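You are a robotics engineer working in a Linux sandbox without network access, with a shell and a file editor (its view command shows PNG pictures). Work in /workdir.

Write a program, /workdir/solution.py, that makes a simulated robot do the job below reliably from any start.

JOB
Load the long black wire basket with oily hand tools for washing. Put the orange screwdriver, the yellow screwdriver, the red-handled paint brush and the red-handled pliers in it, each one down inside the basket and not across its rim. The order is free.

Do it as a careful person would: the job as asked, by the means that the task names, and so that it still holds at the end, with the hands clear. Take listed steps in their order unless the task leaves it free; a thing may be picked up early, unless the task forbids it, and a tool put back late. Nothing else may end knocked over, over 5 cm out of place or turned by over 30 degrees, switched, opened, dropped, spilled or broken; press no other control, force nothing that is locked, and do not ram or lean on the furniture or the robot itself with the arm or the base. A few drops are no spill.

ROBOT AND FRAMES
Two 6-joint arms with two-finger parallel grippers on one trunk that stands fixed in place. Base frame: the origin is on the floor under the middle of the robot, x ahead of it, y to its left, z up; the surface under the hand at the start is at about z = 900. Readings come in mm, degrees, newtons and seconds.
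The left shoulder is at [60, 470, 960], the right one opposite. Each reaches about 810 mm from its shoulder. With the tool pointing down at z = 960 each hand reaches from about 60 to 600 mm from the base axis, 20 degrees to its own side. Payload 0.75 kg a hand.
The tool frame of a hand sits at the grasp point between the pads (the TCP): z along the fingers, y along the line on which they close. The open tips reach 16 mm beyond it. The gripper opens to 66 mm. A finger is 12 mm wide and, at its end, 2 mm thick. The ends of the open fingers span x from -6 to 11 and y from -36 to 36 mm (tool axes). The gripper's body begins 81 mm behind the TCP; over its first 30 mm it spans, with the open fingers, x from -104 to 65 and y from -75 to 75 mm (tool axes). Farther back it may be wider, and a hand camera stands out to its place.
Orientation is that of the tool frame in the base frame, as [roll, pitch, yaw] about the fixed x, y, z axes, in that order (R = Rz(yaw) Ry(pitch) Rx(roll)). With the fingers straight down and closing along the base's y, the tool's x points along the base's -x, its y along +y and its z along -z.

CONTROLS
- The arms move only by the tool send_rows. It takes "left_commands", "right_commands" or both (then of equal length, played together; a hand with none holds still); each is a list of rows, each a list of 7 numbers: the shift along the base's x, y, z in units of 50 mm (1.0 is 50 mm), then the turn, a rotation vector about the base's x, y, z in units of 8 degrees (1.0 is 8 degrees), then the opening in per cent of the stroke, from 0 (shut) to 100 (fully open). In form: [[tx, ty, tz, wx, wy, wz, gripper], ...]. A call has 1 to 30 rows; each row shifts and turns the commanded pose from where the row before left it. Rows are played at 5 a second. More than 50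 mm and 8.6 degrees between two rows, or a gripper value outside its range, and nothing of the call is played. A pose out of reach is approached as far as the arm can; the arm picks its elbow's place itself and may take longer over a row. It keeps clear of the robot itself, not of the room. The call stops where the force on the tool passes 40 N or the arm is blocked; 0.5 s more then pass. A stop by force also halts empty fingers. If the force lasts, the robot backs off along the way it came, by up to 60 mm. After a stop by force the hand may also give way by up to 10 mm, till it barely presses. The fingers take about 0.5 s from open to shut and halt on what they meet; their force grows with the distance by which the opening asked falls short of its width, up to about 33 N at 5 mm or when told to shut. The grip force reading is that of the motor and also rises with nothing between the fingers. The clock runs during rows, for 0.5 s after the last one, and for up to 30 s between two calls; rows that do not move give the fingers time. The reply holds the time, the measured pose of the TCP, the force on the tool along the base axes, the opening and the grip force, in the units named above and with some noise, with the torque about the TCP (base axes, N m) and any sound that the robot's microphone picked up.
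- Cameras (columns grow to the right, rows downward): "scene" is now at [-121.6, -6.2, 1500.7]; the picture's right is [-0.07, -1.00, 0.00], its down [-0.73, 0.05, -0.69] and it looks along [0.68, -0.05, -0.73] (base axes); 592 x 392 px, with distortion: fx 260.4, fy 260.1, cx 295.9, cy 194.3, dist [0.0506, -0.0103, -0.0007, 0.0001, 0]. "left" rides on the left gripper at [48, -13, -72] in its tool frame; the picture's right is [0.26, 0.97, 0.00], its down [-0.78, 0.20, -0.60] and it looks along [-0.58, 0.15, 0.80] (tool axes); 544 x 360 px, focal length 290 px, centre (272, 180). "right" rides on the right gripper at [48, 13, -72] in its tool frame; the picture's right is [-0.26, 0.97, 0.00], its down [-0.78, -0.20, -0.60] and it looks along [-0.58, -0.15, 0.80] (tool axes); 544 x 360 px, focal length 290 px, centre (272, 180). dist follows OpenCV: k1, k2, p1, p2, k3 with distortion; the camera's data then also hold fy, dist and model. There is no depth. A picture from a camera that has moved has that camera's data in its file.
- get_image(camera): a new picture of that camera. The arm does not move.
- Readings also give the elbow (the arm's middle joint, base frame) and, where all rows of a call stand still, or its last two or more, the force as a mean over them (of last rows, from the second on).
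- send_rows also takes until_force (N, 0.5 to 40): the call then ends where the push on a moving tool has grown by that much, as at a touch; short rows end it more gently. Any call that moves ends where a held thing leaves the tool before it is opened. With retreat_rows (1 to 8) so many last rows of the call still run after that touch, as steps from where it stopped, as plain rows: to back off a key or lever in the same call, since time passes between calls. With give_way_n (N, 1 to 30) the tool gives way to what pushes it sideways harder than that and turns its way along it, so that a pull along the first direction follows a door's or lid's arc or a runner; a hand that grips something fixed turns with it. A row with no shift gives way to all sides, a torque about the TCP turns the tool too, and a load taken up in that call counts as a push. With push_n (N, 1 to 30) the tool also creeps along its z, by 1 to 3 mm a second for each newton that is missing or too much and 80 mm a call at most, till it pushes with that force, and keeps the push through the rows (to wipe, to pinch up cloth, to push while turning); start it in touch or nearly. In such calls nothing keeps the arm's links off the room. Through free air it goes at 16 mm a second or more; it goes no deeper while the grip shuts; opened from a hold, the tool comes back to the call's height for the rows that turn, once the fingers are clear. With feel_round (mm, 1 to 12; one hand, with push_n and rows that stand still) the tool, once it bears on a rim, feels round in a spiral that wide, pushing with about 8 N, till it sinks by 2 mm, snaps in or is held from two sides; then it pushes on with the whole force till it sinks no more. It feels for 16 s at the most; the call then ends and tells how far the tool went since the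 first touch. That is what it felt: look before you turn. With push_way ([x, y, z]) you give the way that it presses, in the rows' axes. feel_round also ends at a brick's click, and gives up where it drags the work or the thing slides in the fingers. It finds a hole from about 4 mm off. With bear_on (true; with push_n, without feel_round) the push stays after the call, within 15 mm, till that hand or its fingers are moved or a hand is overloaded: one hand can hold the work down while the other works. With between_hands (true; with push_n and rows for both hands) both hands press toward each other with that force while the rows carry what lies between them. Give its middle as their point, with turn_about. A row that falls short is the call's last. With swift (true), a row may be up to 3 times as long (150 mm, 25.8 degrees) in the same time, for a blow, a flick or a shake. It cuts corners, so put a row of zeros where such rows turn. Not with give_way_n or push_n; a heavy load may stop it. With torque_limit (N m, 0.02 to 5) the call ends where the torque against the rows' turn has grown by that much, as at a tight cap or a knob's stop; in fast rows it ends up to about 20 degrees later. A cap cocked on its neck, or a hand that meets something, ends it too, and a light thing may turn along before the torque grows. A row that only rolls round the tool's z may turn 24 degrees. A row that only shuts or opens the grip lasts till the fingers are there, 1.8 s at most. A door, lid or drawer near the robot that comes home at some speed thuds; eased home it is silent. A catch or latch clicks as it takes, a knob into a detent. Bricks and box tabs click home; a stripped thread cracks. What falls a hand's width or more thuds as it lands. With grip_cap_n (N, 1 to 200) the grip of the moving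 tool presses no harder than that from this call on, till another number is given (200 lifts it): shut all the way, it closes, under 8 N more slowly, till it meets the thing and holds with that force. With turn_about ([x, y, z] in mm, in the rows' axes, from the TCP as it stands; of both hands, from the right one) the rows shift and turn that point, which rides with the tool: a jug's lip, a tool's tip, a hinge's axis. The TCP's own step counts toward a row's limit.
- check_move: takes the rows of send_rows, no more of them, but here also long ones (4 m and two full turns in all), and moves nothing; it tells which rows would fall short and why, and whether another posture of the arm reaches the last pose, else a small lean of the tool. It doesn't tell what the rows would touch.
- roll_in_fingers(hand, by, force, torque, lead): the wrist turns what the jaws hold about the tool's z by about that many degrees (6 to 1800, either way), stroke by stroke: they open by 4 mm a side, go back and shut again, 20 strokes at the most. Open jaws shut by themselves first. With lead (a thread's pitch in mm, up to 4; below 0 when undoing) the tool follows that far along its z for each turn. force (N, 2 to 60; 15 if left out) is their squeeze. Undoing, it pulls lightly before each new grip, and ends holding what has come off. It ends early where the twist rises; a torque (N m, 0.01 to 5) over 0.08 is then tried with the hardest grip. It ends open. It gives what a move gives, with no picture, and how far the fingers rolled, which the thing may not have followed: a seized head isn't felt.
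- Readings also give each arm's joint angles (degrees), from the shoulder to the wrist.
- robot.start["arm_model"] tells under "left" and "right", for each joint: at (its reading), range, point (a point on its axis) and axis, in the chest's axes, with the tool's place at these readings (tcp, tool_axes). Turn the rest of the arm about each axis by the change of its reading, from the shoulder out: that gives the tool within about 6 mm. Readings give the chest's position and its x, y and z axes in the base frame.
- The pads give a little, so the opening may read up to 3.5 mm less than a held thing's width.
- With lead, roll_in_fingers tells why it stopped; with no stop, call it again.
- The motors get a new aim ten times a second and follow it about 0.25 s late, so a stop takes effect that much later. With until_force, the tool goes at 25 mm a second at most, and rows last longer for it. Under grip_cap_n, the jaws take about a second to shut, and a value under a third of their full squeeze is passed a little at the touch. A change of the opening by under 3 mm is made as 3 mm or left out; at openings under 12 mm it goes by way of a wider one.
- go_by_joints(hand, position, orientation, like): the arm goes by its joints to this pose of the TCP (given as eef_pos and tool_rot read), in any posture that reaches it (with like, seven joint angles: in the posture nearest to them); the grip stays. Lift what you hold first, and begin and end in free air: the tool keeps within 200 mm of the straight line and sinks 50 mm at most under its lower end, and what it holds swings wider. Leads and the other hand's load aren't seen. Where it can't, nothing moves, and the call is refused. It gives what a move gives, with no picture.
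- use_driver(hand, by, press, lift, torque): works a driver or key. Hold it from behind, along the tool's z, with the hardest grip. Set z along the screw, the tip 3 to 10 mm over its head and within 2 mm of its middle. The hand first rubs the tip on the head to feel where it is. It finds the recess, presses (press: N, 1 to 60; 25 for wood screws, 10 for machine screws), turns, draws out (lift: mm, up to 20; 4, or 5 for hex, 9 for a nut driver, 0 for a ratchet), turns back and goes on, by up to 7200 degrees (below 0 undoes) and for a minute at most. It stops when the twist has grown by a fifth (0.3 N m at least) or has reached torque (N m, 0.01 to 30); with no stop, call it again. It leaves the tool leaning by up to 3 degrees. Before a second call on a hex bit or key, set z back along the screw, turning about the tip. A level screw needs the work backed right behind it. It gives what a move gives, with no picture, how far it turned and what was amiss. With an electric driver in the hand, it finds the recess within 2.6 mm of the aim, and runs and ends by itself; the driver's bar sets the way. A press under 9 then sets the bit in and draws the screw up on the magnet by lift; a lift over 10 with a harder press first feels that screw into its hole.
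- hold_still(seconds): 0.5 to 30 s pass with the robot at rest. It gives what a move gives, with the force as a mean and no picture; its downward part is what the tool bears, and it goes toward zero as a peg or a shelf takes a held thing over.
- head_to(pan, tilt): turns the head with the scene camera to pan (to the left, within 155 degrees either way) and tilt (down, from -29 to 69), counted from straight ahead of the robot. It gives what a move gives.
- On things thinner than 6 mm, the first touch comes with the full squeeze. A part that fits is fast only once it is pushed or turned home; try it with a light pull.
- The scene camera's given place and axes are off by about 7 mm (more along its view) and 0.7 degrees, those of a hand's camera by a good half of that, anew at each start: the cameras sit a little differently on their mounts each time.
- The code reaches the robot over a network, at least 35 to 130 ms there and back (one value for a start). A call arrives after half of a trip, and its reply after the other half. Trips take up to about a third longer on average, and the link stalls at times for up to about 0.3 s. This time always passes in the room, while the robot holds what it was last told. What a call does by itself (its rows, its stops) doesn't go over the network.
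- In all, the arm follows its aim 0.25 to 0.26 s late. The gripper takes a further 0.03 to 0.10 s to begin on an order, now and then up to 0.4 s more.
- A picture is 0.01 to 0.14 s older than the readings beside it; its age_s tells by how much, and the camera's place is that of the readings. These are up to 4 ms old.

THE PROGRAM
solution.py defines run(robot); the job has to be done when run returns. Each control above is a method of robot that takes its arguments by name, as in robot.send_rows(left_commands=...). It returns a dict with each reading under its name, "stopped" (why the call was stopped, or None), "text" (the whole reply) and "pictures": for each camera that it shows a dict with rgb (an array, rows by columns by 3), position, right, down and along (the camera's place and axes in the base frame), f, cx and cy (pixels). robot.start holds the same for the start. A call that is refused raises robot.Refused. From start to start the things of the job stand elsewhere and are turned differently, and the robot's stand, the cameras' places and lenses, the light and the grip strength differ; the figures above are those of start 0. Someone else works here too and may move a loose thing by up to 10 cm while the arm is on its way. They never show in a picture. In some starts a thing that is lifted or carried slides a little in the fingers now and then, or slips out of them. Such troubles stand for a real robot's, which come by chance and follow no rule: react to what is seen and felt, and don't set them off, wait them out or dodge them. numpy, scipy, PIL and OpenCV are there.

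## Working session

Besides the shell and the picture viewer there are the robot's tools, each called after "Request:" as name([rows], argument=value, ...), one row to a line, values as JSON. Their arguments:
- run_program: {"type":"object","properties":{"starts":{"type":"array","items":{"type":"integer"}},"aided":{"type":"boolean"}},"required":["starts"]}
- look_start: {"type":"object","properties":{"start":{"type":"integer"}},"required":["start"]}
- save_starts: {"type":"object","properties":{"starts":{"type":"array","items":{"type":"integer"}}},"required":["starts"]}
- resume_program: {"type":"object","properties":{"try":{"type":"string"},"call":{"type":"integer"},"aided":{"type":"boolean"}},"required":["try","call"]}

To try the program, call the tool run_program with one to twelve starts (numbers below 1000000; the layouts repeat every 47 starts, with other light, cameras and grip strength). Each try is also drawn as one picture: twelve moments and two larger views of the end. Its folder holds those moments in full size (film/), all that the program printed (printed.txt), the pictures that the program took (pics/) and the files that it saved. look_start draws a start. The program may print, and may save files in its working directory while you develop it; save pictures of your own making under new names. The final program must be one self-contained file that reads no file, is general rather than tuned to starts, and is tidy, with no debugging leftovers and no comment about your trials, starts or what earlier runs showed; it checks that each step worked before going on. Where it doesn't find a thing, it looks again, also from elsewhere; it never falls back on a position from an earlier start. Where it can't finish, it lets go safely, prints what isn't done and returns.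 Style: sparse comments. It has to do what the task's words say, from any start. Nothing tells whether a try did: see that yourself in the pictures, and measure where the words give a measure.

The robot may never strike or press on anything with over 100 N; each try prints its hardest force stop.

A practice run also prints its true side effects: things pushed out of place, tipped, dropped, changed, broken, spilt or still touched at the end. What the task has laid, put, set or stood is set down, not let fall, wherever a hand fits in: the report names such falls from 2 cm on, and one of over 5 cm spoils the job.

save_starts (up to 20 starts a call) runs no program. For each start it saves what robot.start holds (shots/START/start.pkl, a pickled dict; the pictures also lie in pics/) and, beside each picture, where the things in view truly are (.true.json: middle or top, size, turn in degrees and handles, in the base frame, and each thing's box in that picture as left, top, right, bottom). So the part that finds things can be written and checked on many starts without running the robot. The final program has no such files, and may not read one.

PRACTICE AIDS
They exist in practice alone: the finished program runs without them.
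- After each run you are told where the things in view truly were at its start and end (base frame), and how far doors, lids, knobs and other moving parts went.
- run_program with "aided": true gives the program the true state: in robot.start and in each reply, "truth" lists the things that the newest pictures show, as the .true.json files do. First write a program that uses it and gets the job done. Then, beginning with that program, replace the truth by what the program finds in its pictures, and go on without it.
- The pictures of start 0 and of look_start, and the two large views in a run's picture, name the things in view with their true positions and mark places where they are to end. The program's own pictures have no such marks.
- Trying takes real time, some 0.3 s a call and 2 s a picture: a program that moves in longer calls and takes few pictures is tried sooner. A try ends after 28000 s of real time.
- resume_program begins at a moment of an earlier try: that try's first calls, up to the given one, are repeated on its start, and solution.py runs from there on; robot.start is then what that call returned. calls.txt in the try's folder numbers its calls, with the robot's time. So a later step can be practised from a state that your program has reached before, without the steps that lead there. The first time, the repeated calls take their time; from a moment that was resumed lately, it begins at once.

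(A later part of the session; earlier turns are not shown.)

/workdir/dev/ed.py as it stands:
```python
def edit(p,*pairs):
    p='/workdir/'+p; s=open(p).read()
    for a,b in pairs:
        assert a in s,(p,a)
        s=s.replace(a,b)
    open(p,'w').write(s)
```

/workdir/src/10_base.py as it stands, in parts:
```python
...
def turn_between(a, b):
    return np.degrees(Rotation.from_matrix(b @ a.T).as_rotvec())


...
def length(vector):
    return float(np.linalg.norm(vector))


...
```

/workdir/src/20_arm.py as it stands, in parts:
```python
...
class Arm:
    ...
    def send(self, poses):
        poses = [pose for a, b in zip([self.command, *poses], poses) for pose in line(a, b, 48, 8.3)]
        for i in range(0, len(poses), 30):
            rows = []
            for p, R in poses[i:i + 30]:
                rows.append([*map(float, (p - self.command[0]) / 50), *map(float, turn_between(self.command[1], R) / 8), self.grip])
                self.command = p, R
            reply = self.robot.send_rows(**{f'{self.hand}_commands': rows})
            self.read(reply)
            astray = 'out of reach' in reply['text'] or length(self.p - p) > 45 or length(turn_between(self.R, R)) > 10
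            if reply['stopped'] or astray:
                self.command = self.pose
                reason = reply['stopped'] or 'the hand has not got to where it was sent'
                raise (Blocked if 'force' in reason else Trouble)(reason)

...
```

Request:
run_program(starts=[77,82,70,78,80,94,124,129,106,115,112,118], aided=true)

```text
start 77: the program ran to its end; ended at 393 s after 261 calls; force stops 0; side effects: none; picture: runs/031_start77/film.png
truly, at the start (base frame, mm): orange screwdriver middle [290.0, -76.0, 920.0], turned -63.0 degrees; mesh basket top [442.0, -92.0, 905.0], turned 92.0 degrees; yellow screwdriver middle [302.0, -340.0, 913.0], turned -92.0 degrees; paint brush middle [292.0, 191.0, 908.0], turned -101.0 degrees; ring pliers middle [523.0, -507.0, 906.0], turned 109.0 degrees; hex key middle [404.0, -434.0, 902.0], turned -175.0 degrees; mesh basket middle [442.0, -92.0, 972.0], turned 92.0 degrees; pliers handle middle [520.0, -457.0, 906.0], turned to -0.0 degrees (shut 0.0, open 24.0); funnel middle [580.0, 240.0, 962.0], turned -90.0 degrees; shift solenoid middle [472.0, -660.0, 1011.0], turned -158.0 degrees
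truly, at the end (base frame, mm): orange screwdriver middle [447.0, -88.0, 921.0], turned -89.0 degrees; yellow screwdriver middle [467.0, -103.0, 913.0], turned 87.0 degrees; paint brush middle [475.0, -31.0, 928.0], turned -84.0 degrees; ring pliers middle [429.0, -107.0, 930.0], turned -12.0 degrees; shift solenoid middle [472.0, -660.0, 1011.0], turned -158.0 degrees; shift solenoid middle [486.0, -692.0, 1011.0], turned -158.0 degrees; valve body middle [454.0, -775.0, 1010.0], turned -158.0 degrees; shift solenoid middle [496.0, -720.0, 1011.0], turned -158.0 degrees; clutch drum middle [421.0, -759.0, 940.0], turned -90.0 degrees; hex key middle [404.0, -434.0, 902.0], turned -175.0 degrees; shift solenoid middle [506.0, -751.0, 1011.0], turned -158.0 degrees; shift solenoid middle [518.0, -782.0, 1011.0], turned -158.0 degrees; shift solenoid middle [536.0, -839.0, 1011.0], turned -158.0 degrees
truly, parts that move: pliers handle turns from 0 (shut) to 24 (open) degrees: -0 at the start, -0 to 3.9 on the way, 3.9 at the end; test key slides from 0 (shut) to 2 (open) mm: -0 at the start, -0 to -0 on the way, -0 at the end; bath heat key slides from 0 (shut) to 2 (open) mm: -0 at the start, -0 to -0 on the way, -0 at the end; bath start key slides from 0 (shut) to 2 (open) mm: -0 at the start, -0 to -0 on the way, -0 at the end; tester on key slides from 0 (shut) to 2 (open) mm: -0 at the start, -0 to -0 on the way, -0 at the end; pump hub bush slides from 0 (shut) to 15 (open) mm: 0 at the start, 0 to 0 on the way, 0 at the end
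All four tools are in the basket.

start 82: the program ran to its end; ended at 393 s after 275 calls; force stops 0; side effects: none; picture: runs/031_start82/film.png
truly, at the start (base frame, mm): orange screwdriver middle [270.0, -26.0, 920.0], turned -76.0 degrees; mesh basket top [434.0, -109.0, 905.0], turned -90.0 degrees; yellow screwdriver middle [265.0, -352.0, 913.0], turned -96.0 degrees; paint brush middle [336.0, 275.0, 908.0], turned 152.0 degrees; ring pliers middle [548.0, -510.0, 906.0], turned -75.0 degrees; mesh basket middle [434.0, -109.0, 972.0], turned -90.0 degrees; hex key middle [404.0, -434.0, 902.0], turned -175.0 degrees; funnel middle [580.0, 240.0, 962.0], turned -90.0 degrees
truly, at the end (base frame, mm): orange screwdriver middle [470.0, -111.0, 917.0], turned 87.0 degrees; mesh basket top [434.0, -109.0, 905.0], turned -90.0 degrees; yellow screwdriver middle [403.0, -109.0, 924.0], turned 90.0 degrees; paint brush middle [425.0, -114.0, 912.0], turned 96.0 degrees; ring pliers middle [426.0, -90.0, 931.0], turned -16.0 degrees; shift solenoid middle [472.0, -660.0, 1011.0], turned -158.0 degrees; shift solenoid middle [486.0, -692.0, 1011.0], turned -158.0 degrees; valve body middle [454.0, -775.0, 1010.0], turned -158.0 degrees; clutch drum middle [421.0, -759.0, 940.0], turned -90.0 degrees; shift solenoid middle [496.0, -720.0, 1011.0], turned -158.0 degrees; shift solenoid middle [506.0, -751.0, 1011.0], turned -158.0 degrees; shift solenoid middle [518.0, -782.0, 1011.0], turned -158.0 degrees
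truly, parts that move: pliers handle turns from 0 (shut) to 24 (open) degrees: -0 at the start, -0 to 3.9 on the way, 3.9 at the end; tester on key slides from 0 (shut) to 2 (open) mm: -0 at the start, -0 to -0 on the way, -0 at the end; test key slides from 0 (shut) to 2 (open) mm: -0 at the start, -0 to -0 on the way, -0 at the end; bath heat key slides from 0 (shut) to 2 (open) mm: -0 at the start, -0 to -0 on the way, -0 at the end
All four tools are in the basket.

start 70: the program ran to its end; ended at 402 s after 281 calls; force stops 0; side effects: none; picture: runs/031_start70/film.png
truly, at the start (base frame, mm): orange screwdriver middle [313.0, -87.0, 920.0], turned 86.0 degrees; yellow screwdriver middle [350.0, -427.0, 913.0], turned -88.0 degrees; paint brush middle [294.0, 283.0, 908.0], turned -119.0 degrees; ring pliers middle [590.0, -532.0, 906.0], turned 117.0 degrees; mesh basket middle [445.0, -130.0, 972.0], turned -90.0 degrees; hex key middle [404.0, -484.0, 902.0], turned -175.0 degrees; pump hub bush middle [600.0, 690.0, 945.0], slid to 0.0 (shut 0.0, open 15.0); pump hub middle [600.0, 690.0, 920.0], turned -90.0 degrees; funnel middle [580.0, 190.0, 962.0], turned -90.0 degrees
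truly, at the end (base frame, mm): orange screwdriver middle [426.0, -118.0, 922.0], turned 98.0 degrees; yellow screwdriver middle [464.0, -213.0, 967.0], turned 82.0 degrees; paint brush middle [465.0, -67.0, 921.0], turned -88.0 degrees; ring pliers middle [418.0, -74.0, 923.0], turned -5.0 degrees; shift solenoid middle [472.0, -710.0, 1011.0], turned -158.0 degrees; hex key middle [404.0, -484.0, 902.0], turned -175.0 degrees; shift solenoid middle [486.0, -742.0, 1011.0], turned -158.0 degrees; shift solenoid middle [496.0, -770.0, 1011.0], turned -158.0 degrees; clutch drum middle [421.0, -809.0, 940.0], turned -90.0 degrees; valve body middle [454.0, -825.0, 1010.0], turned -158.0 degrees; shift solenoid middle [506.0, -801.0, 1011.0], turned -158.0 degrees; shift solenoid middle [518.0, -832.0, 1011.0], turned -158.0 degrees
truly, parts that move: pump hub bush slides from 0 (shut) to 15 (open) mm: 0 at the start, 0 to 0 on the way, 0 at the end; pliers handle turns from 0 (shut) to 24 (open) degrees: -0 at the start, -0 to 0.8 on the way, 0 at the end; bath start key slides from 0 (shut) to 2 (open) mm: -0 at the start, -0 to -0 on the way, -0 at the end; bath heat key slides from 0 (shut) to 2 (open) mm: -0 at the start, -0 to -0 on the way, -0 at the end; tester on key slides from 0 (shut) to 2 (open) mm: -0 at the start, -0 to -0 on the way, -0 at the end; test key slides from 0 (shut) to 2 (open) mm: -0 at the start, -0 to -0 on the way, -0 at the end
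All four tools are in the basket.

start 78: the program ran to its end; ended at 414 s after 282 calls; force stops 0; side effects: none; picture: runs/031_start78/film.png
truly, at the start (base frame, mm): orange screwdriver middle [386.0, -26.0, 920.0], turned -88.0 degrees; yellow screwdriver middle [306.0, -412.0, 913.0], turned 93.0 degrees; paint brush middle [436.0, 298.0, 908.0], turned -33.0 degrees; ring pliers middle [629.0, -452.0, 906.0], turned 98.0 degrees; hex key middle [454.0, -434.0, 902.0], turned -175.0 degrees; mesh basket middle [495.0, -80.0, 972.0], turned -90.0 degrees
truly, at the end (base frame, mm): orange screwdriver middle [495.0, -54.0, 920.0], turned 87.0 degrees; yellow screwdriver middle [526.0, -118.0, 914.0], turned 81.0 degrees; paint brush middle [469.0, -26.0, 928.0], turned -99.0 degrees; ring pliers middle [491.0, -97.0, 941.0], turned -19.0 degrees; shift solenoid middle [522.0, -660.0, 1011.0], turned -158.0 degrees; shift solenoid middle [536.0, -692.0, 1011.0], turned -158.0 degrees; clutch drum middle [471.0, -759.0, 940.0], turned -90.0 degrees; valve body middle [504.0, -775.0, 1010.0], turned -158.0 degrees; hex key middle [454.0, -434.0, 902.0], turned -175.0 degrees; shift solenoid middle [546.0, -720.0, 1011.0], turned -158.0 degrees; shift solenoid middle [556.0, -751.0, 1011.0], turned -158.0 degrees
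truly, parts that move: pliers handle turns from 0 (shut) to 24 (open) degrees: -0 at the start, -0 to 5.1 on the way, 3.3 at the end; tester on key slides from 0 (shut) to 2 (open) mm: -0 at the start, -0 to -0 on the way, -0 at the end; test key slides from 0 (shut) to 2 (open) mm: -0 at the start, -0 to -0 on the way, -0 at the end; bath heat key slides from 0 (shut) to 2 (open) mm: -0 at the start, -0 to -0 on the way, -0 at the end; bath start key slides from 0 (shut) to 2 (open) mm: -0 at the start, -0 to -0 on the way, -0 at the end; pump hub bush slides from 0 (shut) to 15 (open) mm: 0 at the start, 0 to 0 on the way, 0 at the end
All four tools are in the basket.

start 80: the program ran to its end; ended at 447 s after 318 calls; force stops 0; side effects: none; picture: runs/031_start80/film.png
truly, at the start (base frame, mm): orange screwdriver middle [286.0, -31.0, 920.0], turned 103.0 degrees; yellow screwdriver middle [322.0, -320.0, 913.0], turned -148.0 degrees; paint brush middle [379.0, 345.0, 908.0], turned 170.0 degrees; ring pliers middle [573.0, -444.0, 906.0], turned 81.0 degrees; hex key middle [404.0, -434.0, 902.0], turned -175.0 degrees; shift solenoid middle [472.0, -660.0, 1011.0], turned -158.0 degrees; shift solenoid middle [486.0, -692.0, 1011.0], turned -158.0 degrees; shift solenoid middle [496.0, -720.0, 1011.0], turned -158.0 degrees; shift solenoid middle [506.0, -751.0, 1011.0], turned -158.0 degrees; valve body middle [454.0, -775.0, 1010.0], turned -158.0 degrees; clutch drum middle [421.0, -759.0, 940.0], turned -90.0 degrees; pliers handle middle [593.0, -399.0, 906.0], turned to -0.0 degrees (shut 0.0, open 24.0); funnel middle [580.0, 240.0, 962.0], turned -90.0 degrees
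truly, at the end (base frame, mm): orange screwdriver middle [450.0, 28.0, 920.0], turned 85.0 degrees; yellow screwdriver middle [446.0, 30.0, 949.0], turned 100.0 degrees; paint brush middle [387.0, -53.0, 928.0], turned 91.0 degrees; ring pliers middle [408.0, -46.0, 923.0], turned -1.0 degrees; shift solenoid middle [472.0, -660.0, 1011.0], turned -158.0 degrees; shift solenoid middle [486.0, -692.0, 1011.0], turned -158.0 degrees; valve body middle [454.0, -775.0, 1010.0], turned -158.0 degrees; shift solenoid middle [496.0, -720.0, 1011.0], turned -158.0 degrees; clutch drum middle [421.0, -759.0, 940.0], turned -90.0 degrees; hex key middle [404.0, -434.0, 902.0], turned -175.0 degrees; shift solenoid middle [506.0, -751.0, 1011.0], turned -158.0 degrees; shift solenoid middle [518.0, -782.0, 1011.0], turned -158.0 degrees; shift solenoid middle [536.0, -838.0, 1011.0], turned -158.0 degrees
truly, parts that move: pliers handle turns from 0 (shut) to 24 (open) degrees: -0 at the start, -0 to 3 on the way, 3 at the end; test key slides from 0 (shut) to 2 (open) mm: -0 at the start, -0 to -0 on the way, -0 at the end; tester on key slides from 0 (shut) to 2 (open) mm: -0 at the start, -0 to -0 on the way, -0 at the end; bath heat key slides from 0 (shut) to 2 (open) mm: -0 at the start, -0 to -0 on the way, -0 at the end; bath start key slides from 0 (shut) to 2 (open) mm: -0 at the start, -0 to -0 on the way, -0 at the end; pump hub bush slides from 0 (shut) to 15 (open) mm: 0 at the start, 0 to 0 on the way, 0 at the end
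paint brush: stopped in row 6 (left hand): the held thing left the tool; the commanded pose is now the measured one
All four tools are in the basket.

start 94: the program ran to its end; ended at 408 s after 286 calls; force stops 0; side effects: none; picture: runs/031_start94/film.png
truly, at the start (base frame, mm): orange screwdriver middle [261.0, 33.0, 920.0], turned 96.0 degrees; yellow screwdriver middle [323.0, -393.0, 913.0], turned -100.0 degrees; paint brush middle [426.0, 271.0, 908.0], turned 91.0 degrees; ring pliers middle [599.0, -441.0, 906.0], turned 94.0 degrees; hex key middle [404.0, -434.0, 902.0], turned -175.0 degrees; mesh basket middle [445.0, -80.0, 972.0], turned -90.0 degrees; funnel middle [580.0, 240.0, 962.0], turned -90.0 degrees
truly, at the end (base frame, mm): orange screwdriver middle [455.0, -58.0, 921.0], turned 73.0 degrees; mesh basket top [445.0, -75.0, 905.0], turned -90.0 degrees; yellow screwdriver middle [458.0, -96.0, 931.0], turned 103.0 degrees; paint brush middle [453.0, -9.0, 927.0], turned 104.0 degrees; ring pliers middle [438.0, -66.0, 944.0], turned -16.0 degrees; shift solenoid middle [472.0, -660.0, 1011.0], turned -158.0 degrees; shift solenoid middle [486.0, -692.0, 1011.0], turned -158.0 degrees; valve body middle [454.0, -775.0, 1010.0], turned -158.0 degrees; clutch drum middle [421.0, -759.0, 940.0], turned -90.0 degrees; shift solenoid middle [496.0, -720.0, 1011.0], turned -158.0 degrees; shift solenoid middle [506.0, -751.0, 1011.0], turned -158.0 degrees; shift solenoid middle [518.0, -782.0, 1011.0], turned -158.0 degrees; shift solenoid middle [536.0, -839.0, 1011.0], turned -158.0 degrees
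truly, parts that move: pliers handle turns from 0 (shut) to 24 (open) degrees: -0 at the start, -0 to 2.9 on the way, 2.9 at the end; tester on key slides from 0 (shut) to 2 (open) mm: -0 at the start, -0 to -0 on the way, -0 at the end; test key slides from 0 (shut) to 2 (open) mm: -0 at the start, -0 to -0 on the way, -0 at the end; pump hub bush slides from 0 (shut) to 15 (open) mm: 0 at the start, 0 to 0 on the way, 0 at the end
All four tools are in the basket.

start 124: the program ran to its end; ended at 418 s after 271 calls; force stops 0; side effects: none; picture: runs/031_start124/film.png
truly, at the start (base frame, mm): orange screwdriver middle [290.0, -76.0, 920.0], turned -63.0 degrees; yellow screwdriver middle [302.0, -340.0, 913.0], turned -92.0 degrees; paint brush middle [292.0, 191.0, 908.0], turned -101.0 degrees; ring pliers middle [523.0, -507.0, 906.0], turned 109.0 degrees; hex key middle [404.0, -434.0, 902.0], turned -175.0 degrees; shift solenoid middle [472.0, -660.0, 1011.0], turned -158.0 degrees; shift solenoid middle [486.0, -692.0, 1011.0], turned -158.0 degrees; pliers handle middle [520.0, -457.0, 906.0], turned to -0.0 degrees (shut 0.0, open 24.0); shift solenoid middle [496.0, -720.0, 1011.0], turned -158.0 degrees; shift solenoid middle [506.0, -751.0, 1011.0], turned -158.0 degrees; valve body middle [454.0, -775.0, 1010.0], turned -158.0 degrees; clutch drum middle [421.0, -759.0, 940.0], turned -90.0 degrees; shift solenoid middle [518.0, -782.0, 1011.0], turned -158.0 degrees; funnel middle [580.0, 240.0, 962.0], turned -90.0 degrees; spacer sleeve middle [609.0, -323.0, 903.0], turned -90.0 degrees
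truly, at the end (base frame, mm): orange screwdriver middle [452.0, -94.0, 921.0], turned -87.0 degrees; yellow screwdriver middle [482.0, -85.0, 914.0], turned 88.0 degrees; paint brush middle [419.0, -63.0, 936.0], turned -82.0 degrees; ring pliers middle [417.0, -142.0, 933.0], turned -4.0 degrees; shift solenoid middle [472.0, -660.0, 1011.0], turned -158.0 degrees; shift solenoid middle [486.0, -692.0, 1011.0], turned -158.0 degrees; valve body middle [454.0, -775.0, 1010.0], turned -158.0 degrees; shift solenoid middle [496.0, -720.0, 1011.0], turned -158.0 degrees; clutch drum middle [421.0, -759.0, 940.0], turned -90.0 degrees; hex key middle [404.0, -434.0, 902.0], turned -175.0 degrees; shift solenoid middle [506.0, -751.0, 1011.0], turned -158.0 degrees; shift solenoid middle [518.0, -782.0, 1011.0], turned -158.0 degrees; shift solenoid middle [536.0, -838.0, 1011.0], turned -158.0 degrees
truly, parts that move: pliers handle turns from 0 (shut) to 24 (open) degrees: -0 at the start, -0 to 4.8 on the way, 4.8 at the end; test key slides from 0 (shut) to 2 (open) mm: -0 at the start, -0 to -0 on the way, -0 at the end; tester on key slides from 0 (shut) to 2 (open) mm: -0 at the start, -0 to -0 on the way, -0 at the end
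All four tools are in the basket.

start 129: the program ran to its end; ended at 416 s after 276 calls; force stops 0; side effects: none; picture: runs/031_start129/film.png
truly, at the start (base frame, mm): orange screwdriver middle [270.0, -26.0, 920.0], turned -75.0 degrees; yellow screwdriver middle [265.0, -352.0, 913.0], turned -96.0 degrees; paint brush middle [336.0, 275.0, 908.0], turned 152.0 degrees; ring pliers middle [548.0, -509.0, 906.0], turned -75.0 degrees; hex key middle [404.0, -434.0, 902.0], turned -175.0 degrees; shift solenoid middle [472.0, -660.0, 1011.0], turned -158.0 degrees; shift solenoid middle [486.0, -692.0, 1011.0], turned -158.0 degrees; shift solenoid middle [496.0, -720.0, 1011.0], turned -158.0 degrees; pliers handle middle [547.0, -559.0, 906.0], turned to -0.0 degrees (shut 0.0, open 24.0); shift solenoid middle [506.0, -751.0, 1011.0], turned -158.0 degrees; valve body middle [454.0, -775.0, 1010.0], turned -158.0 degrees; clutch drum middle [421.0, -759.0, 940.0], turned -90.0 degrees; shift solenoid middle [518.0, -782.0, 1011.0], turned -158.0 degrees; funnel middle [580.0, 240.0, 962.0], turned -90.0 degrees; mesh basket middle [434.0, -109.0, 972.0], turned -90.0 degrees
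truly, at the end (base frame, mm): orange screwdriver middle [423.0, -99.0, 921.0], turned 101.0 degrees; yellow screwdriver middle [434.0, -109.0, 956.0], turned 78.0 degrees; paint brush middle [426.0, -58.0, 928.0], turned 74.0 degrees; ring pliers middle [466.0, -100.0, 923.0], turned -178.0 degrees; shift solenoid middle [472.0, -660.0, 1011.0], turned -158.0 degrees; shift solenoid middle [486.0, -692.0, 1011.0], turned -158.0 degrees; valve body middle [454.0, -775.0, 1010.0], turned -158.0 degrees; clutch drum middle [421.0, -759.0, 940.0], turned -90.0 degrees; shift solenoid middle [496.0, -720.0, 1011.0], turned -158.0 degrees; hex key middle [404.0, -434.0, 902.0], turned -175.0 degrees; shift solenoid middle [506.0, -751.0, 1011.0], turned -158.0 degrees; shift solenoid middle [518.0, -782.0, 1011.0], turned -158.0 degrees; shift solenoid middle [536.0, -838.0, 1011.0], turned -158.0 degrees
truly, parts that move: pliers handle turns from 0 (shut) to 24 (open) degrees: -0 at the start, -0 to 10.7 on the way, 10.7 at the end; test key slides from 0 (shut) to 2 (open) mm: -0 at the start, -0 to -0 on the way, -0 at the end; tester on key slides from 0 (shut) to 2 (open) mm: -0 at the start, -0 to -0 on the way, -0 at the end; pump hub bush slides from 0 (shut) to 15 (open) mm: 0 at the start, 0 to 0 on the way, 0 at the end
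All four tools are in the basket.

start 106: the program ran to its end; ended at 536 s after 385 calls; force stops 0; side effects: none; picture: runs/031_start106/film.png
truly, at the start (base frame, mm): orange screwdriver middle [292.0, 17.0, 920.0], turned -60.0 degrees; yellow screwdriver middle [351.0, -386.0, 913.0], turned 85.0 degrees; paint brush middle [325.0, 400.0, 908.0], turned 120.0 degrees; ring pliers middle [762.0, -379.0, 906.0], turned 73.0 degrees; shift solenoid middle [472.0, -610.0, 1011.0], turned -158.0 degrees; hex key middle [404.0, -384.0, 902.0], turned -175.0 degrees; shift solenoid middle [486.0, -642.0, 1011.0], turned -158.0 degrees; shift solenoid middle [496.0, -670.0, 1011.0], turned -158.0 degrees; valve body middle [454.0, -725.0, 1010.0], turned -158.0 degrees; shift solenoid middle [506.0, -701.0, 1011.0], turned -158.0 degrees; clutch drum middle [421.0, -709.0, 940.0], turned -90.0 degrees; shift solenoid middle [518.0, -732.0, 1011.0], turned -158.0 degrees; funnel middle [580.0, 290.0, 962.0], turned -90.0 degrees; shift solenoid middle [536.0, -788.0, 1011.0], turned -158.0 degrees
truly, at the end (base frame, mm): orange screwdriver middle [475.0, 7.0, 920.0], turned 81.0 degrees; yellow screwdriver middle [438.0, -17.0, 928.0], turned -89.0 degrees; paint brush middle [439.0, 22.0, 912.0], turned 85.0 degrees; ring pliers middle [429.0, 5.0, 938.0], turned -15.0 degrees; shift solenoid middle [472.0, -610.0, 1011.0], turned -158.0 degrees; shift solenoid middle [486.0, -642.0, 1011.0], turned -158.0 degrees; valve body middle [454.0, -725.0, 1010.0], turned -158.0 degrees; clutch drum middle [421.0, -709.0, 940.0], turned -90.0 degrees; shift solenoid middle [496.0, -670.0, 1011.0], turned -158.0 degrees; shift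 solenoid middle [506.0, -701.0, 1011.0], turned -158.0 degrees; shift solenoid middle [518.0, -732.0, 1011.0], turned -158.0 degrees; hex key middle [404.0, -384.0, 902.0], turned -175.0 degrees; shift solenoid middle [536.0, -788.0, 1011.0], turned -158.0 degrees
truly, parts that move: tester on key slides from 0 (shut) to 2 (open) mm: -0 at the start, -0 to -0 on the way, -0 at the end; test key slides from 0 (shut) to 2 (open) mm: -0 at the start, -0 to -0 on the way, -0 at the end; pliers handle turns from 0 (shut) to 24 (open) degrees: -0 at the start, -0 to 7.1 on the way, 2.4 at the end; pump hub bush slides from 0 (shut) to 15 (open) mm: 0 at the start, 0 to 0 on the way, 0 at the end; probe arm turns from -9 (shut) to 106 (open) degrees: 106 at the start, 106 to 106 on the way, 106 at the end
pliers: it is no longer under the hand
pliers: the hand has not got to where it was sent
pliers: the hand has not got to where it was sent
pliers: stopped in row 8 (right hand): the held thing left the tool; the commanded pose is now the measured one
All four tools are in the basket.

start 115: the program ran to its end; ended at 453 s after 306 calls; force stops 0; side effects: none; picture: runs/031_start115/film.png
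truly, at the start (base frame, mm): orange screwdriver middle [298.0, -24.0, 920.0], turned 76.0 degrees; mesh basket top [445.0, -80.0, 905.0], turned -90.0 degrees; yellow screwdriver middle [301.0, -352.0, 913.0], turned 90.0 degrees; paint brush middle [393.0, 244.0, 908.0], turned -163.0 degrees; ring pliers middle [633.0, -513.0, 906.0], turned 8.0 degrees; hex key middle [404.0, -434.0, 902.0], turned -175.0 degrees; mesh basket middle [445.0, -80.0, 972.0], turned -90.0 degrees; funnel middle [580.0, 240.0, 962.0], turned -90.0 degrees; shift solenoid middle [472.0, -660.0, 1011.0], turned -158.0 degrees
truly, at the end (base frame, mm): orange screwdriver middle [443.0, -70.0, 924.0], turned 90.0 degrees; mesh basket top [445.0, -80.0, 905.0], turned -90.0 degrees; yellow screwdriver middle [407.0, -99.0, 914.0], turned 93.0 degrees; paint brush middle [448.0, -107.0, 942.0], turned 98.0 degrees; ring pliers middle [439.0, -97.0, 955.0], turned -18.0 degrees; shift solenoid middle [472.0, -660.0, 1011.0], turned -158.0 degrees; shift solenoid middle [486.0, -692.0, 1011.0], turned -158.0 degrees; valve body middle [454.0, -775.0, 1010.0], turned -158.0 degrees; shift solenoid middle [496.0, -720.0, 1011.0], turned -158.0 degrees; clutch drum middle [421.0, -759.0, 940.0], turned -90.0 degrees; hex key middle [404.0, -434.0, 902.0], turned -175.0 degrees; shift solenoid middle [506.0, -751.0, 1011.0], turned -158.0 degrees; shift solenoid middle [518.0, -782.0, 1011.0], turned -158.0 degrees
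truly, parts that move: tester on key slides from 0 (shut) to 2 (open) mm: -0 at the start, -0 to -0 on the way, -0 at the end; test key slides from 0 (shut) to 2 (open) mm: -0 at the start, -0 to -0 on the way, -0 at the end; pliers handle turns from 0 (shut) to 24 (open) degrees: -0 at the start, -0 to 3.8 on the way, 3.8 at the end; bath heat key slides from 0 (shut) to 2 (open) mm: -0 at the start, -0 to -0 on the way, -0 at the end; bath start key slides from 0 (shut) to 2 (open) mm: -0 at the start, -0 to -0 on the way, -0 at the end
paint brush: it was not seen from above
All four tools are in the basket.

start 112: the program ran to its end; ended at 436 s after 291 calls; force stops 0; side effects: none; picture: runs/031_start112/film.png
truly, at the start (base frame, mm): orange screwdriver middle [384.0, 29.0, 920.0], turned -65.0 degrees; yellow screwdriver middle [432.0, -245.0, 913.0], turned -68.0 degrees; paint brush middle [435.0, 451.0, 908.0], turned -95.0 degrees; ring pliers middle [653.0, -372.0, 906.0], turned 58.0 degrees; shift solenoid middle [572.0, -560.0, 1011.0], turned -158.0 degrees; shift solenoid middle [586.0, -592.0, 1011.0], turned -158.0 degrees; hex key middle [504.0, -334.0, 902.0], turned -175.0 degrees; clutch drum middle [521.0, -659.0, 940.0], turned -90.0 degrees; shift solenoid middle [596.0, -620.0, 1011.0], turned -158.0 degrees; valve body middle [554.0, -675.0, 1010.0], turned -158.0 degrees; shift solenoid middle [606.0, -651.0, 1011.0], turned -158.0 degrees; shift solenoid middle [618.0, -682.0, 1011.0], turned -158.0 degrees
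truly, at the end (base frame, mm): orange screwdriver middle [550.0, 61.0, 913.0], turned -81.0 degrees; yellow screwdriver middle [589.0, -32.0, 913.0], turned 85.0 degrees; paint brush middle [536.0, 19.0, 930.0], turned 92.0 degrees; ring pliers middle [570.0, -47.0, 935.0], turned 177.0 degrees; clutch drum middle [521.0, -659.0, 940.0], turned -90.0 degrees; valve body middle [554.0, -675.0, 1010.0], turned -158.0 degrees; shift solenoid middle [572.0, -560.0, 1011.0], turned -158.0 degrees; shift solenoid middle [586.0, -592.0, 1011.0], turned -158.0 degrees; shift solenoid middle [596.0, -620.0, 1011.0], turned -158.0 degrees; shift solenoid middle [606.0, -651.0, 1011.0], turned -158.0 degrees
truly, parts that move: test key slides from 0 (shut) to 2 (open) mm: -0 at the start, -0 to -0 on the way, -0 at the end; pliers handle turns from 0 (shut) to 24 (open) degrees: -0 at the start, -0 to 10.6 on the way, 6.9 at the end; tester on key slides from 0 (shut) to 2 (open) mm: -0 at the start, -0 to -0 on the way, -0 at the end; probe arm turns from -9 (shut) to 106 (open) degrees: 106 at the start, 106 to 106 on the way, 106 at the end; pump hub bush slides from 0 (shut) to 15 (open) mm: 0 at the start, 0 to 0 on the way, 0 at the end
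All four tools are in the basket.

start 118: the program ran to its end; ended at 465 s after 300 calls; force stops 0; side effects: none; picture: runs/031_start118/film.png
truly, at the start (base frame, mm): orange screwdriver middle [349.0, 19.0, 920.0], turned 87.0 degrees; mesh basket top [495.0, -30.0, 905.0], turned -90.0 degrees; yellow screwdriver middle [382.0, -316.0, 913.0], turned 87.0 degrees; paint brush middle [374.0, 288.0, 908.0], turned -151.0 degrees; ring pliers middle [663.0, -451.0, 906.0], turned -154.0 degrees; shift solenoid middle [522.0, -610.0, 1011.0], turned -158.0 degrees; hex key middle [454.0, -384.0, 902.0], turned -175.0 degrees; shift solenoid middle [536.0, -642.0, 1011.0], turned -158.0 degrees; shift solenoid middle [546.0, -670.0, 1011.0], turned -158.0 degrees; clutch drum middle [471.0, -709.0, 940.0], turned -90.0 degrees; valve body middle [504.0, -725.0, 1010.0], turned -158.0 degrees; pliers handle middle [614.0, -460.0, 906.0], turned to -0.0 degrees (shut 0.0, open 24.0); funnel middle [630.0, 290.0, 962.0], turned -90.0 degrees
truly, at the end (base frame, mm): orange screwdriver middle [513.0, 3.0, 924.0], turned 81.0 degrees; mesh basket top [500.0, -30.0, 905.0], turned -89.0 degrees; yellow screwdriver middle [488.0, -57.0, 965.0], turned -103.0 degrees; paint brush middle [516.0, -66.0, 942.0], turned 101.0 degrees; ring pliers middle [492.0, -101.0, 952.0], turned -20.0 degrees; shift solenoid middle [522.0, -610.0, 1011.0], turned -158.0 degrees; valve body middle [504.0, -725.0, 1010.0], turned -158.0 degrees; clutch drum middle [471.0, -709.0, 940.0], turned -90.0 degrees; shift solenoid middle [536.0, -642.0, 1011.0], turned -158.0 degrees; shift solenoid middle [546.0, -670.0, 1011.0], turned -158.0 degrees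; shift solenoid middle [556.0, -701.0, 1011.0], turned -158.0 degrees; shift solenoid middle [568.0, -732.0, 1011.0], turned -158.0 degrees; hex key middle [454.0, -384.0, 902.0], turned -175.0 degrees
truly, parts that move: pliers handle turns from 0 (shut) to 24 (open) degrees: -0 at the start, -0 to 2.7 on the way, 2.7 at the end; tester on key slides from 0 (shut) to 2 (open) mm: -0 at the start, -0 to -0 on the way, -0 at the end; test key slides from 0 (shut) to 2 (open) mm: -0 at the start, -0 to -0 on the way, -0 at the end; bath heat key slides from 0 (shut) to 2 (open) mm: -0 at the start, -0 to -0 on the way, -0 at the end; pump hub bush slides from 0 (shut) to 15 (open) mm: 0 at the start, 0 to 0 on the way, 0 at the end
All four tools are in the basket.
```

```bash
cd /workdir; grep -n "SHORT\|STOP\|BASKET" runs/031_*/notes.txt | cut -c1-260; echo; awk '/locate.*pliers/{f=1} f' runs/031_start106/notes.txt | cut -c1-230 | head -90
```

```text
runs/031_start106/notes.txt:1:  3 BASKET B([457. -32.] 0.5 0.68) None
runs/031_start106/notes.txt:88:   SHORT call 264 ['right hand out of reach, approached as far as the arm can: row 2 (row 2: the arm is stretched; short by 22.0 mm and 2.0 degrees)']
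runs/031_start106/notes.txt:101:   STOP call 310 stopped in row 8 (right hand): the held thing left the tool [([612.0, -417.2, 944.7], [2.6, 0.8, 0.9], 470)]
runs/031_start112/notes.txt:1:  3 BASKET B([556.  18.] 1.5 0.45) None
runs/031_start115/notes.txt:1:  3 BASKET B([443. -80.] 0.9 0.62) [445.0, -80.0, 905.0]
runs/031_start118/notes.txt:1:  3 BASKET B([491. -30.] -9.4 0.42) [495.0, -30.0, 905.0]
runs/031_start124/notes.txt:1:  3 BASKET B([446. -90.] 1.2 0.66) None
runs/031_start129/notes.txt:1:  3 BASKET B([ 446. -110.] 0.0 0.69) None
runs/031_start70/notes.txt:1:  3 BASKET B([ 451. -125.] -0.2 0.69) None
runs/031_start77/notes.txt:1:  3 BASKET B([452. -90.] 1.5 0.54) [442.0, -92.0, 905.0]
runs/031_start78/notes.txt:1:  3 BASKET B([494. -71.] 1.5 0.65) None
runs/031_start80/notes.txt:1:  3 BASKET B([446.  -3.] 0.6 0.63) None
runs/031_start80/notes.txt:36:   STOP call 114 stopped in row 6 (left hand): the held thing left the tool [([410.5, 339.4, 963.0], [0.7, -0.8, 1.3], 389)]
runs/031_start82/notes.txt:1:  3 BASKET B([ 440. -116.] -0.8 0.73) [434.0, -109.0, 905.0]
runs/031_start94/notes.txt:1:  3 BASKET B([451. -84.] -0.3 0.69) None

198  295s locate S([ 737. -377.  907.] -180 seen 1.00 m 0.88 f 0.69 st 0 sc 1.46) pliers T([762.0, -379.0, 906.0] yaw 73 tilt 0 z [899.0, 914.0])
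198  295s plan_pick H(right pli t33 l0 + g3 WEAK) S([ 737. -377.  907.] -180 seen 1.00 m 0.88 f 0.69 st 0 sc 1.46)
202  303s sight S([ 711. -366.  905.] -180 seen 1.00 m 0.93 f 0.74 st 1 sc 1.52) 
207  308s sight S([ 711. -375.  906.] -178 seen 0.63 m 0.82 f 0.42 st 0 sc 0.98) 
209  310s sight S([ 715. -376.  909.] -179 seen 0.54 m 0.90 f 0.34 st 1 sc 0.91) 
214  314s sight S([ 714. -375.  906.] 180 seen 0.61 m 0.79 f 0.33 st 0 sc 0.89) 
225  323s touch_down - p[ 709. -375.  918.] op 39.1 g0 F[-16.5, -2.7, 1.4] exp 918
226  323s sight - 
  PRINT pliers: it is no longer under the hand
229  332s locate S([ 736. -377.  907.] 180 seen 1.00 m 0.87 f 0.68 st 0 sc 1.44) pliers T([762.0, -379.0, 906.0] yaw 73 tilt 0 z [899.0, 914.0])
229  332s plan_pick H(right pli t44 l-16 + g0 WEAK) S([ 736. -377.  907.] 180 seen 1.00 m 0.87 f 0.68 st 0 sc 1.44)
233  340s sight S([ 714. -365.  908.] 180 seen 0.80 m 0.95 f 0.68 st 0 sc 1.30) 
239  347s sight S([ 716. -373.  907.] 179 seen 1.00 m 0.96 f 0.72 st 2 sc 1.56) 
241  349s sight S([ 716. -375.  906.] 179 seen 1.00 m 0.93 f 0.71 st 1 sc 1.51) 
243  351s sight S([ 716. -376.  907.] 179 seen 1.00 m 0.92 f 0.66 st 1 sc 1.42) 
251  358s touch_down - p[ 755. -354.  923.] op 33.0 g0 F[10.0, 0.1, 4.5] exp 922
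252  358s sight S([ 718. -377.  907.] 180 seen 1.00 m 0.73 f 0.61 st 0 sc 1.16) 
257  362s touch_down - p[ 765. -352.  922.] op 23.0 g0 F[10.0, 1.3, 4.2] exp 921
  PRINT pliers: the hand has not got to where it was sent
   SHORT call 264 ['right hand out of reach, approached as far as the arm can: row 2 (row 2: the arm is stretched; short by 22.0 mm and 2.0 degrees)']
  PRINT pliers: the hand has not got to where it was sent
266  378s locate S([ 736. -378.  907.] 179 seen 1.00 m 0.85 f 0.66 st 0 sc 1.41) pliers T([760.0, -381.0, 906.0] yaw 71 tilt 0 z [899.0, 914.0])
266  378s plan_pick H(right pli t33 l16 + g3 WEAK) S([ 736. -378.  907.] 179 seen 1.00 m 0.85 f 0.66 st 0 sc 1.41)
270  386s sight S([ 712. -364.  908.] 179 seen 1.00 m 0.92 f 0.75 st 0 sc 1.58) 
276  392s sight S([ 715. -373.  908.] 179 seen 0.66 m 0.91 f 0.51 st 0 sc 1.16) 
281  396s sight S([ 712. -374.  911.] 180 seen 0.66 m 0.90 f 0.48 st 1 sc 1.16) 
286  400s sight S([ 719. -375.  908.] 179 seen 0.57 m 0.90 f 0.42 st 0 sc 1.01) 
301  414s touch_down - p[ 706. -379.  924.] op 40.6 g0 F[26.9, 2.6, 1.9] exp 925
302  414s sight S([ 718. -379.  908.] 180 seen 0.59 m 0.86 f 0.39 st 0 sc 0.94) 
306  417s touch_down - p[ 699. -380.  923.] op 31.5 g0 F[25.7, 2.3, 1.8] exp 921
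309  421s grasp S([ 719. -375.  908.] 179 seen 0.57 m 0.90 f 0.42 st 0 sc 1.01) p[ 694. -386.  972.] op 15.1 g29 F[-3.3, -0.1, -9.6]
309  421s plan_relay S([ 615. -413.  907.] 179 seen 0.00 m 0.00 f 0.00 st 0 sc 0.00) 
   STOP call 310 stopped in row 8 (right hand): the held thing left the tool [([612.0, -417.2, 944.7], [2.6, 0.8, 0.9], 470)]
  PRINT pliers: stopped in row 8 (right hand): the held thing left the tool; the commanded pose is now the measured one
315  435s locate S([ 664. -401.  907.] 178 seen 1.00 m 0.87 f 0.67 st 0 sc 1.42) pliers T([692.0, -404.0, 906.0] yaw 71 tilt 0 z [899.0, 914.0])
315  435s plan_pick H(right pli t-33 l0 - g0) S([ 664. -401.  907.] 178 seen 1.00 m 0.87 f 0.67 st 0 sc 1.42)
319  444s sight S([ 643. -387.  906.] 179 seen 0.68 m 0.92 f 0.48 st 0 sc 1.16) 
325  451s sight S([ 645. -392.  907.] 178 seen 0.54 m 0.91 f 0.42 st 0 sc 1.07) 
330  455s sight S([ 646. -395.  906.] 178 seen 0.46 m 0.89 f 0.36 st 0 sc 1.01) 
333  457s sight S([ 647. -395.  907.] 177 seen 0.45 m 0.92 f 0.37 st 0 sc 1.04) 
344  466s touch_down - p[ 687. -376.  918.] op 32.1 g0 F[-20.6, -2.3, -1.4] exp 916
345  466s sight S([ 649. -393.  907.] 176 seen 0.39 m 1.00 f 0.37 st 0 sc 0.92) 
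348  472s grasp S([ 647. -395.  907.] 177 seen 0.45 m 0.92 f 0.37 st 0 sc 1.04) p[ 674. -370. 1069.] op 11.8 g29 F[-5.2, -1.5, -10.9]
349  472s check_hold  H(right pli t-33 l0 - g0) m 0.95 op 11.8 p[ 674. -370. 1069.] T([677.0, -397.0, 1057.0] yaw 68 tilt 1 z [1048.0, 1066.0])
353  484s check_hold  H(right pli t-33 l0 - g0) m 0.95 op 11.8 p[ 450. -114. 1197.] T([441.0, -91.0, 1177.0] yaw -57 tilt 69 z [1074.0, 1281.0])
353  484s fit_to_basket [ 3.2 -3.6  1.4 -0.  -0.  -0. ] [0. 0. 0. 0. 0. 0. 0. 0.] 
358  489s check_hold  H(right pli t-33 l0 - g0) m 0.95 op 11.8 p[ 443. -117. 1192.] T([437.0, -91.0, 1175.0] yaw -64 tilt 72 z [1068.0, 1281.0])
358  489s fit_to_basket [ 4.  -3.6  1.6  0.1 -0.6 -0.3] [ 0.  12.1  0.   0.   0.   0.   0.   0. ] 
364  494s check_hold  H(right pli t-33 l0 - g0) m 0.94 op 11.8 p[ 444.  -84. 1136.] T([438.0, -58.0, 1118.0] yaw -63 tilt 72 z [1012.0, 1224.0])
364  494s fit_to_basket [ 3.2 -3.6  1.4 -0.  -0.  -0. ] [0. 0. 0. 0. 0. 0. 0. 0.] 
374  509s put_in - D(c210 [ 447. -120. 1192.]->[ 446.  -49. 1073.] z[ 9. -2. -5.]) T([429.0, 5.0, 938.0] yaw -15 tilt 20 z [897.0, 979.0])
380  526s fit_to_basket [ 3.1 -3.7 -4.7 -1.7 -1.5 -0. ] [186.8 186.6   0.  116.1 102.8  51.9   0.   32.1] 
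380  526s inspect  B([444. -30.] 0.2 0.68) offset [ 8.9 -2.9  0. ] contents [3444, 7950, 491, 8272]
380  526s on_rim - 
380  526s locate - pliers T([429.0, 5.0, 938.0] yaw -15 tilt 20 z [897.0, 979.0])
383  529s fit_to_basket [-0.3 -3.5 -0.9 -2.  -1.8 -0.2] [201.2 195.8   0.  112.8 105.6  51.4   0.   32. ] 
383  529s inspect  B([447. -30.] 0.3 0.68) offset [ 8.9 -2.9  0. ] contents [3565, 8125, 543, 8441]
385  536s on_rim - 
385  536s on_rim - 
385  536s on_rim - 
385  536s on_rim - 
  PRINT All four tools are in the basket.
```

```bash
cd /workdir && sed -n 255,268p runs/031_start106/calls.txt | cut -c1-900
```

```text
255 360.8 s send_rows
256 361.6 s send_rows
257 362.3 s send_rows
258 363.5 s send_rows
259 364.4 s send_rows
260 365.6 s send_rows
261 366.7 s send_rows
262 367.9 s send_rows
263 370.9 s send_rows
264 371.9 s send_rows
265 378.3 s send_rows
266 378.3 s get_image
267 380.7 s send_rows
268 385.5 s send_rows
```

```bash
cd /workdir && cat dev/e_short.py; cut -c1-700 runs/030_start47/printed.txt | head -60; cat dev/t_desync.py | head -40; ls runs/031_start106/ runs/031_start106/pics | head -30
```

```text
def run(robot):
    np.set_printoptions(precision=1,suppress=True,linewidth=200)
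    A=Arm(robot,'right'); _s=robot.send_rows
    def show(tag,r):
        A.read(r); print(tag,A.p,A.q,'cmd',A.command[0],inverse('right',*A.command),'|',r['stopped'],'|',[l[:400] for l in r['text'].split('\n') if ':' not in l[:28]][:3], [k for k in r if k not in robot.start])
    def rows(poses):
        out=[]
        for p,R in poses:
            out.append([*map(float,(p-A.command[0])/50),*map(float,turn_between(A.command[1],R)/8),100.]); A.command=p,R
        return robot.send_rows(right_commands=out)
    p0,R0=A.pose; q0=A.q
    qs=[q0+np.array([0,0,0,0,min(30,3*k),4*k]) for k in range(1,15)]
    r=rows([forward('right',q) for q in qs]); show('over',r); print(r['text'][:700])
    show('still',rows([A.command]*2))
    show('back',rows([forward('right',q) for q in qs[::-1][1:]+[q0]]))
    show('still',rows([A.command]*2))
    p,R=A.command
    r=rows([(p+[40*k,0,0],R) for k in range(1,12)]); show('far',r); print(r['text'][:700])
    show('back',rows([(p+[40*k,0,0],R) for k in range(10,-1,-1)]))
over [ 243.5 -469.8 1166.6] [  0.2 -19.4  91.   -0.1 125.4  22.2] cmd [ 200.7 -469.7 1185.5] [  0.  -19.3  90.9   0.1 138.9  56.1] | None | ['right hand out of reach, approached as far as the arm can: row 6 (row 6: joint 5 at its end (1 is at the shoulder); short by 5.0 mm and 2.0 degrees)', "right joints allow a turn about the tool's z of: [150.0, -190.0]"] ['right hand out of reach, approached as far as the arm can', "right joints allow a turn about the tool's z of"]
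t: 1.8
left_eef_pos: [300.2, 470.3, 1158.0]
left_tool_rot: [-180.0, -0.4, 179.9]
left_ft_force: [-1.0, -2.0, -1.4]
left_wrist_torque: [0.1, -0.27, 0.02]
left_opening: 65.9
left_grip_force: 0.2
left_joint angles: [-0.1, -19.3, 0.0, 90.9, 0.0, 108.9, -0.3]
left_elbow: [17.1, 470.1, 1263.1]
right_eef_pos: [243.5, -469.8, 1166.6]
right_tool_rot: [-173.3, -15.6, 157.0]
right_ft_force: [1.6, 0.4, 1.8]
right_wrist_torque: [-0.06, -0.28, -0.02]
right_opening: 65.9
right_grip_force: 0.1
right_joint angles: [0.1, -19.2, 0.0, 90.8, -0.1, 125.4, 22.1]
right_elbow: [17.1, -469.9, 1263.2]
right hand out of reach, approached as far as the arm can: row 6 (row 6: joint 5 at its end (1 is at the shoulder); sh
still [ 243.4 -469.9 1166.7] [  0.1 -19.3  90.9  -0.1 125.4  22.2] cmd [ 200.7 -469.7 1185.5] [  0.  -19.3  90.9   0.1 138.9  56.1] | None | ["right joints allow a turn about the tool's z of: [150.0, -190.0]"] ['left_mean force', 'right_mean force', "right joints allow a turn about the tool's z of"]
back [ 339.8 -470.3 1141.7] [ -8.6 -17.7  93.8  12.1  98.  -39.6] cmd [ 300.3 -469.5 1157.9] [  0.  -19.3  90.9   0.1 108.9   0.1] | None | ["right joints allow a turn about the tool's z of: [210.0, -130.0]"] ["right joints allow a turn about the tool's z of"]
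still [ 340.1 -470.4 1141.5] [ -8.6 -17.7  93.8  12.1  97.9 -39.5] cmd [ 300.3 -469.5 1157.9] [  0.  -19.3  90.9   0.1 108.9   0.1] | None | ["right joints allow a turn about the tool's z of: [210.0, -130.0]"] ['left_mean force', 'right_mean force', "right joints allow a turn about the tool's z of"]
far [ 559.1 -471.8 1139.4] [ -4.9  37.9  16.7  13.3 118.5 -31. ] cmd [ 740.3 -469.5 1157.9] [  0.   48.5  11.3   0.1 120.7   0.1] | None | ['right hand out of reach, approached as far as the arm can: row 6 (row 6: the arm is stretched; short by 24.0 mm and 0.0 degrees)', "right joints allow a turn about the tool's z of: [200.0, -140.0]"] ['right hand out of reach, approached as far as the arm can', "right joints allow a turn about the tool's z of"]
t: 9.0
left_eef_pos: [300.0, 470.5, 1158.0]
left_tool_rot: [-180.0, -0.5, 179.9]
left_ft_force: [-0.5, -0.5, -0.8]
left_wrist_torque: [0.04, -0.18, 0.05]
left_opening: 65.9
left_grip_force: 0.0
left_joint angles: [-0.1, -19.3, 0.0, 90.9, 0.0, 108.9, -0.3]
left_elbow: [17.1, 470.1, 1263.1]
right_eef_pos: [559.1, -471.8, 1139.4]
right_tool_rot: [174.5, 12.1, -147.4]
right_ft_force: [-6.8, 0.0, -1.8]
right_wrist_torque: [-0.07, -0.11, -0.02]
right_opening: 65.9
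right_grip_force: 0.0
right_joint angles: [-4.8, 38.3, 0.0, 15.9, 13.3, 118.9, -30.9]
right_elbow: [292.0, -488.9, 1159.0]
right hand out of reach, approached as far as the arm can: row 6 (row 6: the arm is stretched; short by 24.0 mm an
back [ 122.1 -471.8 1138.6] [-47.3 -53.9 114.4  15.2 121.8 -73.2] cmd [ 300.3 -469.5 1157.9] [  0.  -19.3  90.9   0.1 108.9   0.1] | None | ["right joints allow a turn about the tool's z of: [250.0, -100.0]"] ["right joints allow a turn about the tool's z of"]
exec(open('/workdir/dev/lib.py').read())
for e in logs('02[5-9]'):
    if e['kind']=='hand':
        q=inverse(e['hand'],*e['pose'])
        if q[4]>124 or q[1]>67 or abs(q[5])>168: print(e['run'],e['n'],e['by'],q)
runs/031_start106/:
calls.txt
film
film.png
log.pkl
notes.txt
pics
printed.txt
solution.py

runs/031_start106/pics:
000_left.json
000_left.png
000_right.json
000_right.png
000_scene.json
000_scene.png
004_scene.json
004_scene.png
008_right.json
008_right.png
014_left.json
014_left.png
017_scene.json
017_scene.png
023_scene.json
023_scene.png
024_right.json
024_right.png
031_right.json
```

```bash
cd /workdir && python3 - <<'E'
import sys
sys.path.insert(0,'/workdir/dev')
from ed import edit
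edit('src/20_arm.py',("""            astray = 'out of reach' in reply['text'] or length(self.p - p) > 45 or length(turn_between(self.R, R)) > 10
            if reply['stopped'] or astray:
                self.command = self.pose
                reason = reply['stopped'] or 'the hand has not got to where it was sent'
""","""            if reply['stopped'] or 'out of reach' in reply['text']:
                self.command = self.pose
                reason = reply['stopped'] or 'the hand has not got to where it was sent'
"""))
E
cat dev/logsheet.py | head -40; grep -n "PRINT" -B4 -A6 runs/031_start115/notes.txt | cut -c1-200 | head -40
```

```text
import sys,glob,pickle,cv2,numpy as np
sys.path.insert(0,'/workdir/dev'); from data import sheet
ims=[]
for pat,sel in zip(sys.argv[1::2],sys.argv[2::2]):
  L=pickle.load(open(sorted(glob.glob(f'/workdir/runs/{pat}/log.pkl'))[0],'rb')); sel=eval(sel)
  for e in L:
    if not (sel(e) if callable(sel) else e['n'] in sel): continue
    im=e['pic']['rgb'][:,:,::-1]
    if e['kind']=='scene': im=im[50:290,115:478]
    im=cv2.resize(im,(408,270),interpolation=cv2.INTER_AREA); cv2.putText(im,'%s %d %s'%(pat.split('start')[-1],e['n'],e.get('by','')),(4,262),0,.55,(0,255,255),2); ims.append(im)
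sheet(ims[:20],4)
45-134  203s plan_pick H(right pai t-33 l0 -) S([ 691. -520.  909.] 124 seen 1.00 m 0.60 f 0.43 st 0 sc 0.74)
46-139  214s sight S([ 712. -554.  909.] -48 seen 0.62 m 0.45 f 0.15 st 0 sc 0.31) 
47-139  214s plan_pick H(right pai t-33 l0 +) S([ 698. -529.  909.] -48 seen 0.62 m 0.45 f 0.15 st 0 sc 0.31)
48-143  218s sight - 
49:  PRINT paint brush: it was not seen from above
50-149  235s fit_to_basket [ 3.5 -4.9 -5.   1.3  1.8  3.6] [229.8 217.7   0.  185.5 125.4  61.9   0.   47.1] 
51-149  235s inspect  B([444. -77.] 0.7 0.62) offset [-1.1 -3.7  0. ] contents [499, 5252, 0, 5371]
52-149  235s on_rim - 
53-149  235s locate - paint brush T([445.0, -116.0, 943.0] yaw 90 tilt 3 z [929.0, 956.0])
54-151  241s locate S([ 298. -389.  912.] 94 seen 1.00 m 0.87 f 0.84 st 0 sc 1.37) yellow screwdriver T([301.0, -352.0, 913.0] yaw 90 tilt 2 z [898.0, 929.0])
55-151  241s plan_pick H(right yel t-22 l0 +) S([ 298. -389.  912.] 94 seen 1.00 m 0.87 f 0.84 st 0 sc 1.37)
--
102-306  453s on_rim - 
103-306  453s on_rim - 
104-306  453s on_rim - 
105-306  453s on_rim - 
106:  PRINT All four tools are in the basket.
```

```bash
cd /workdir && python3 dev/logsheet.py 031_start106 'range(205,228)' && echo ok
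```

```text
ok
```

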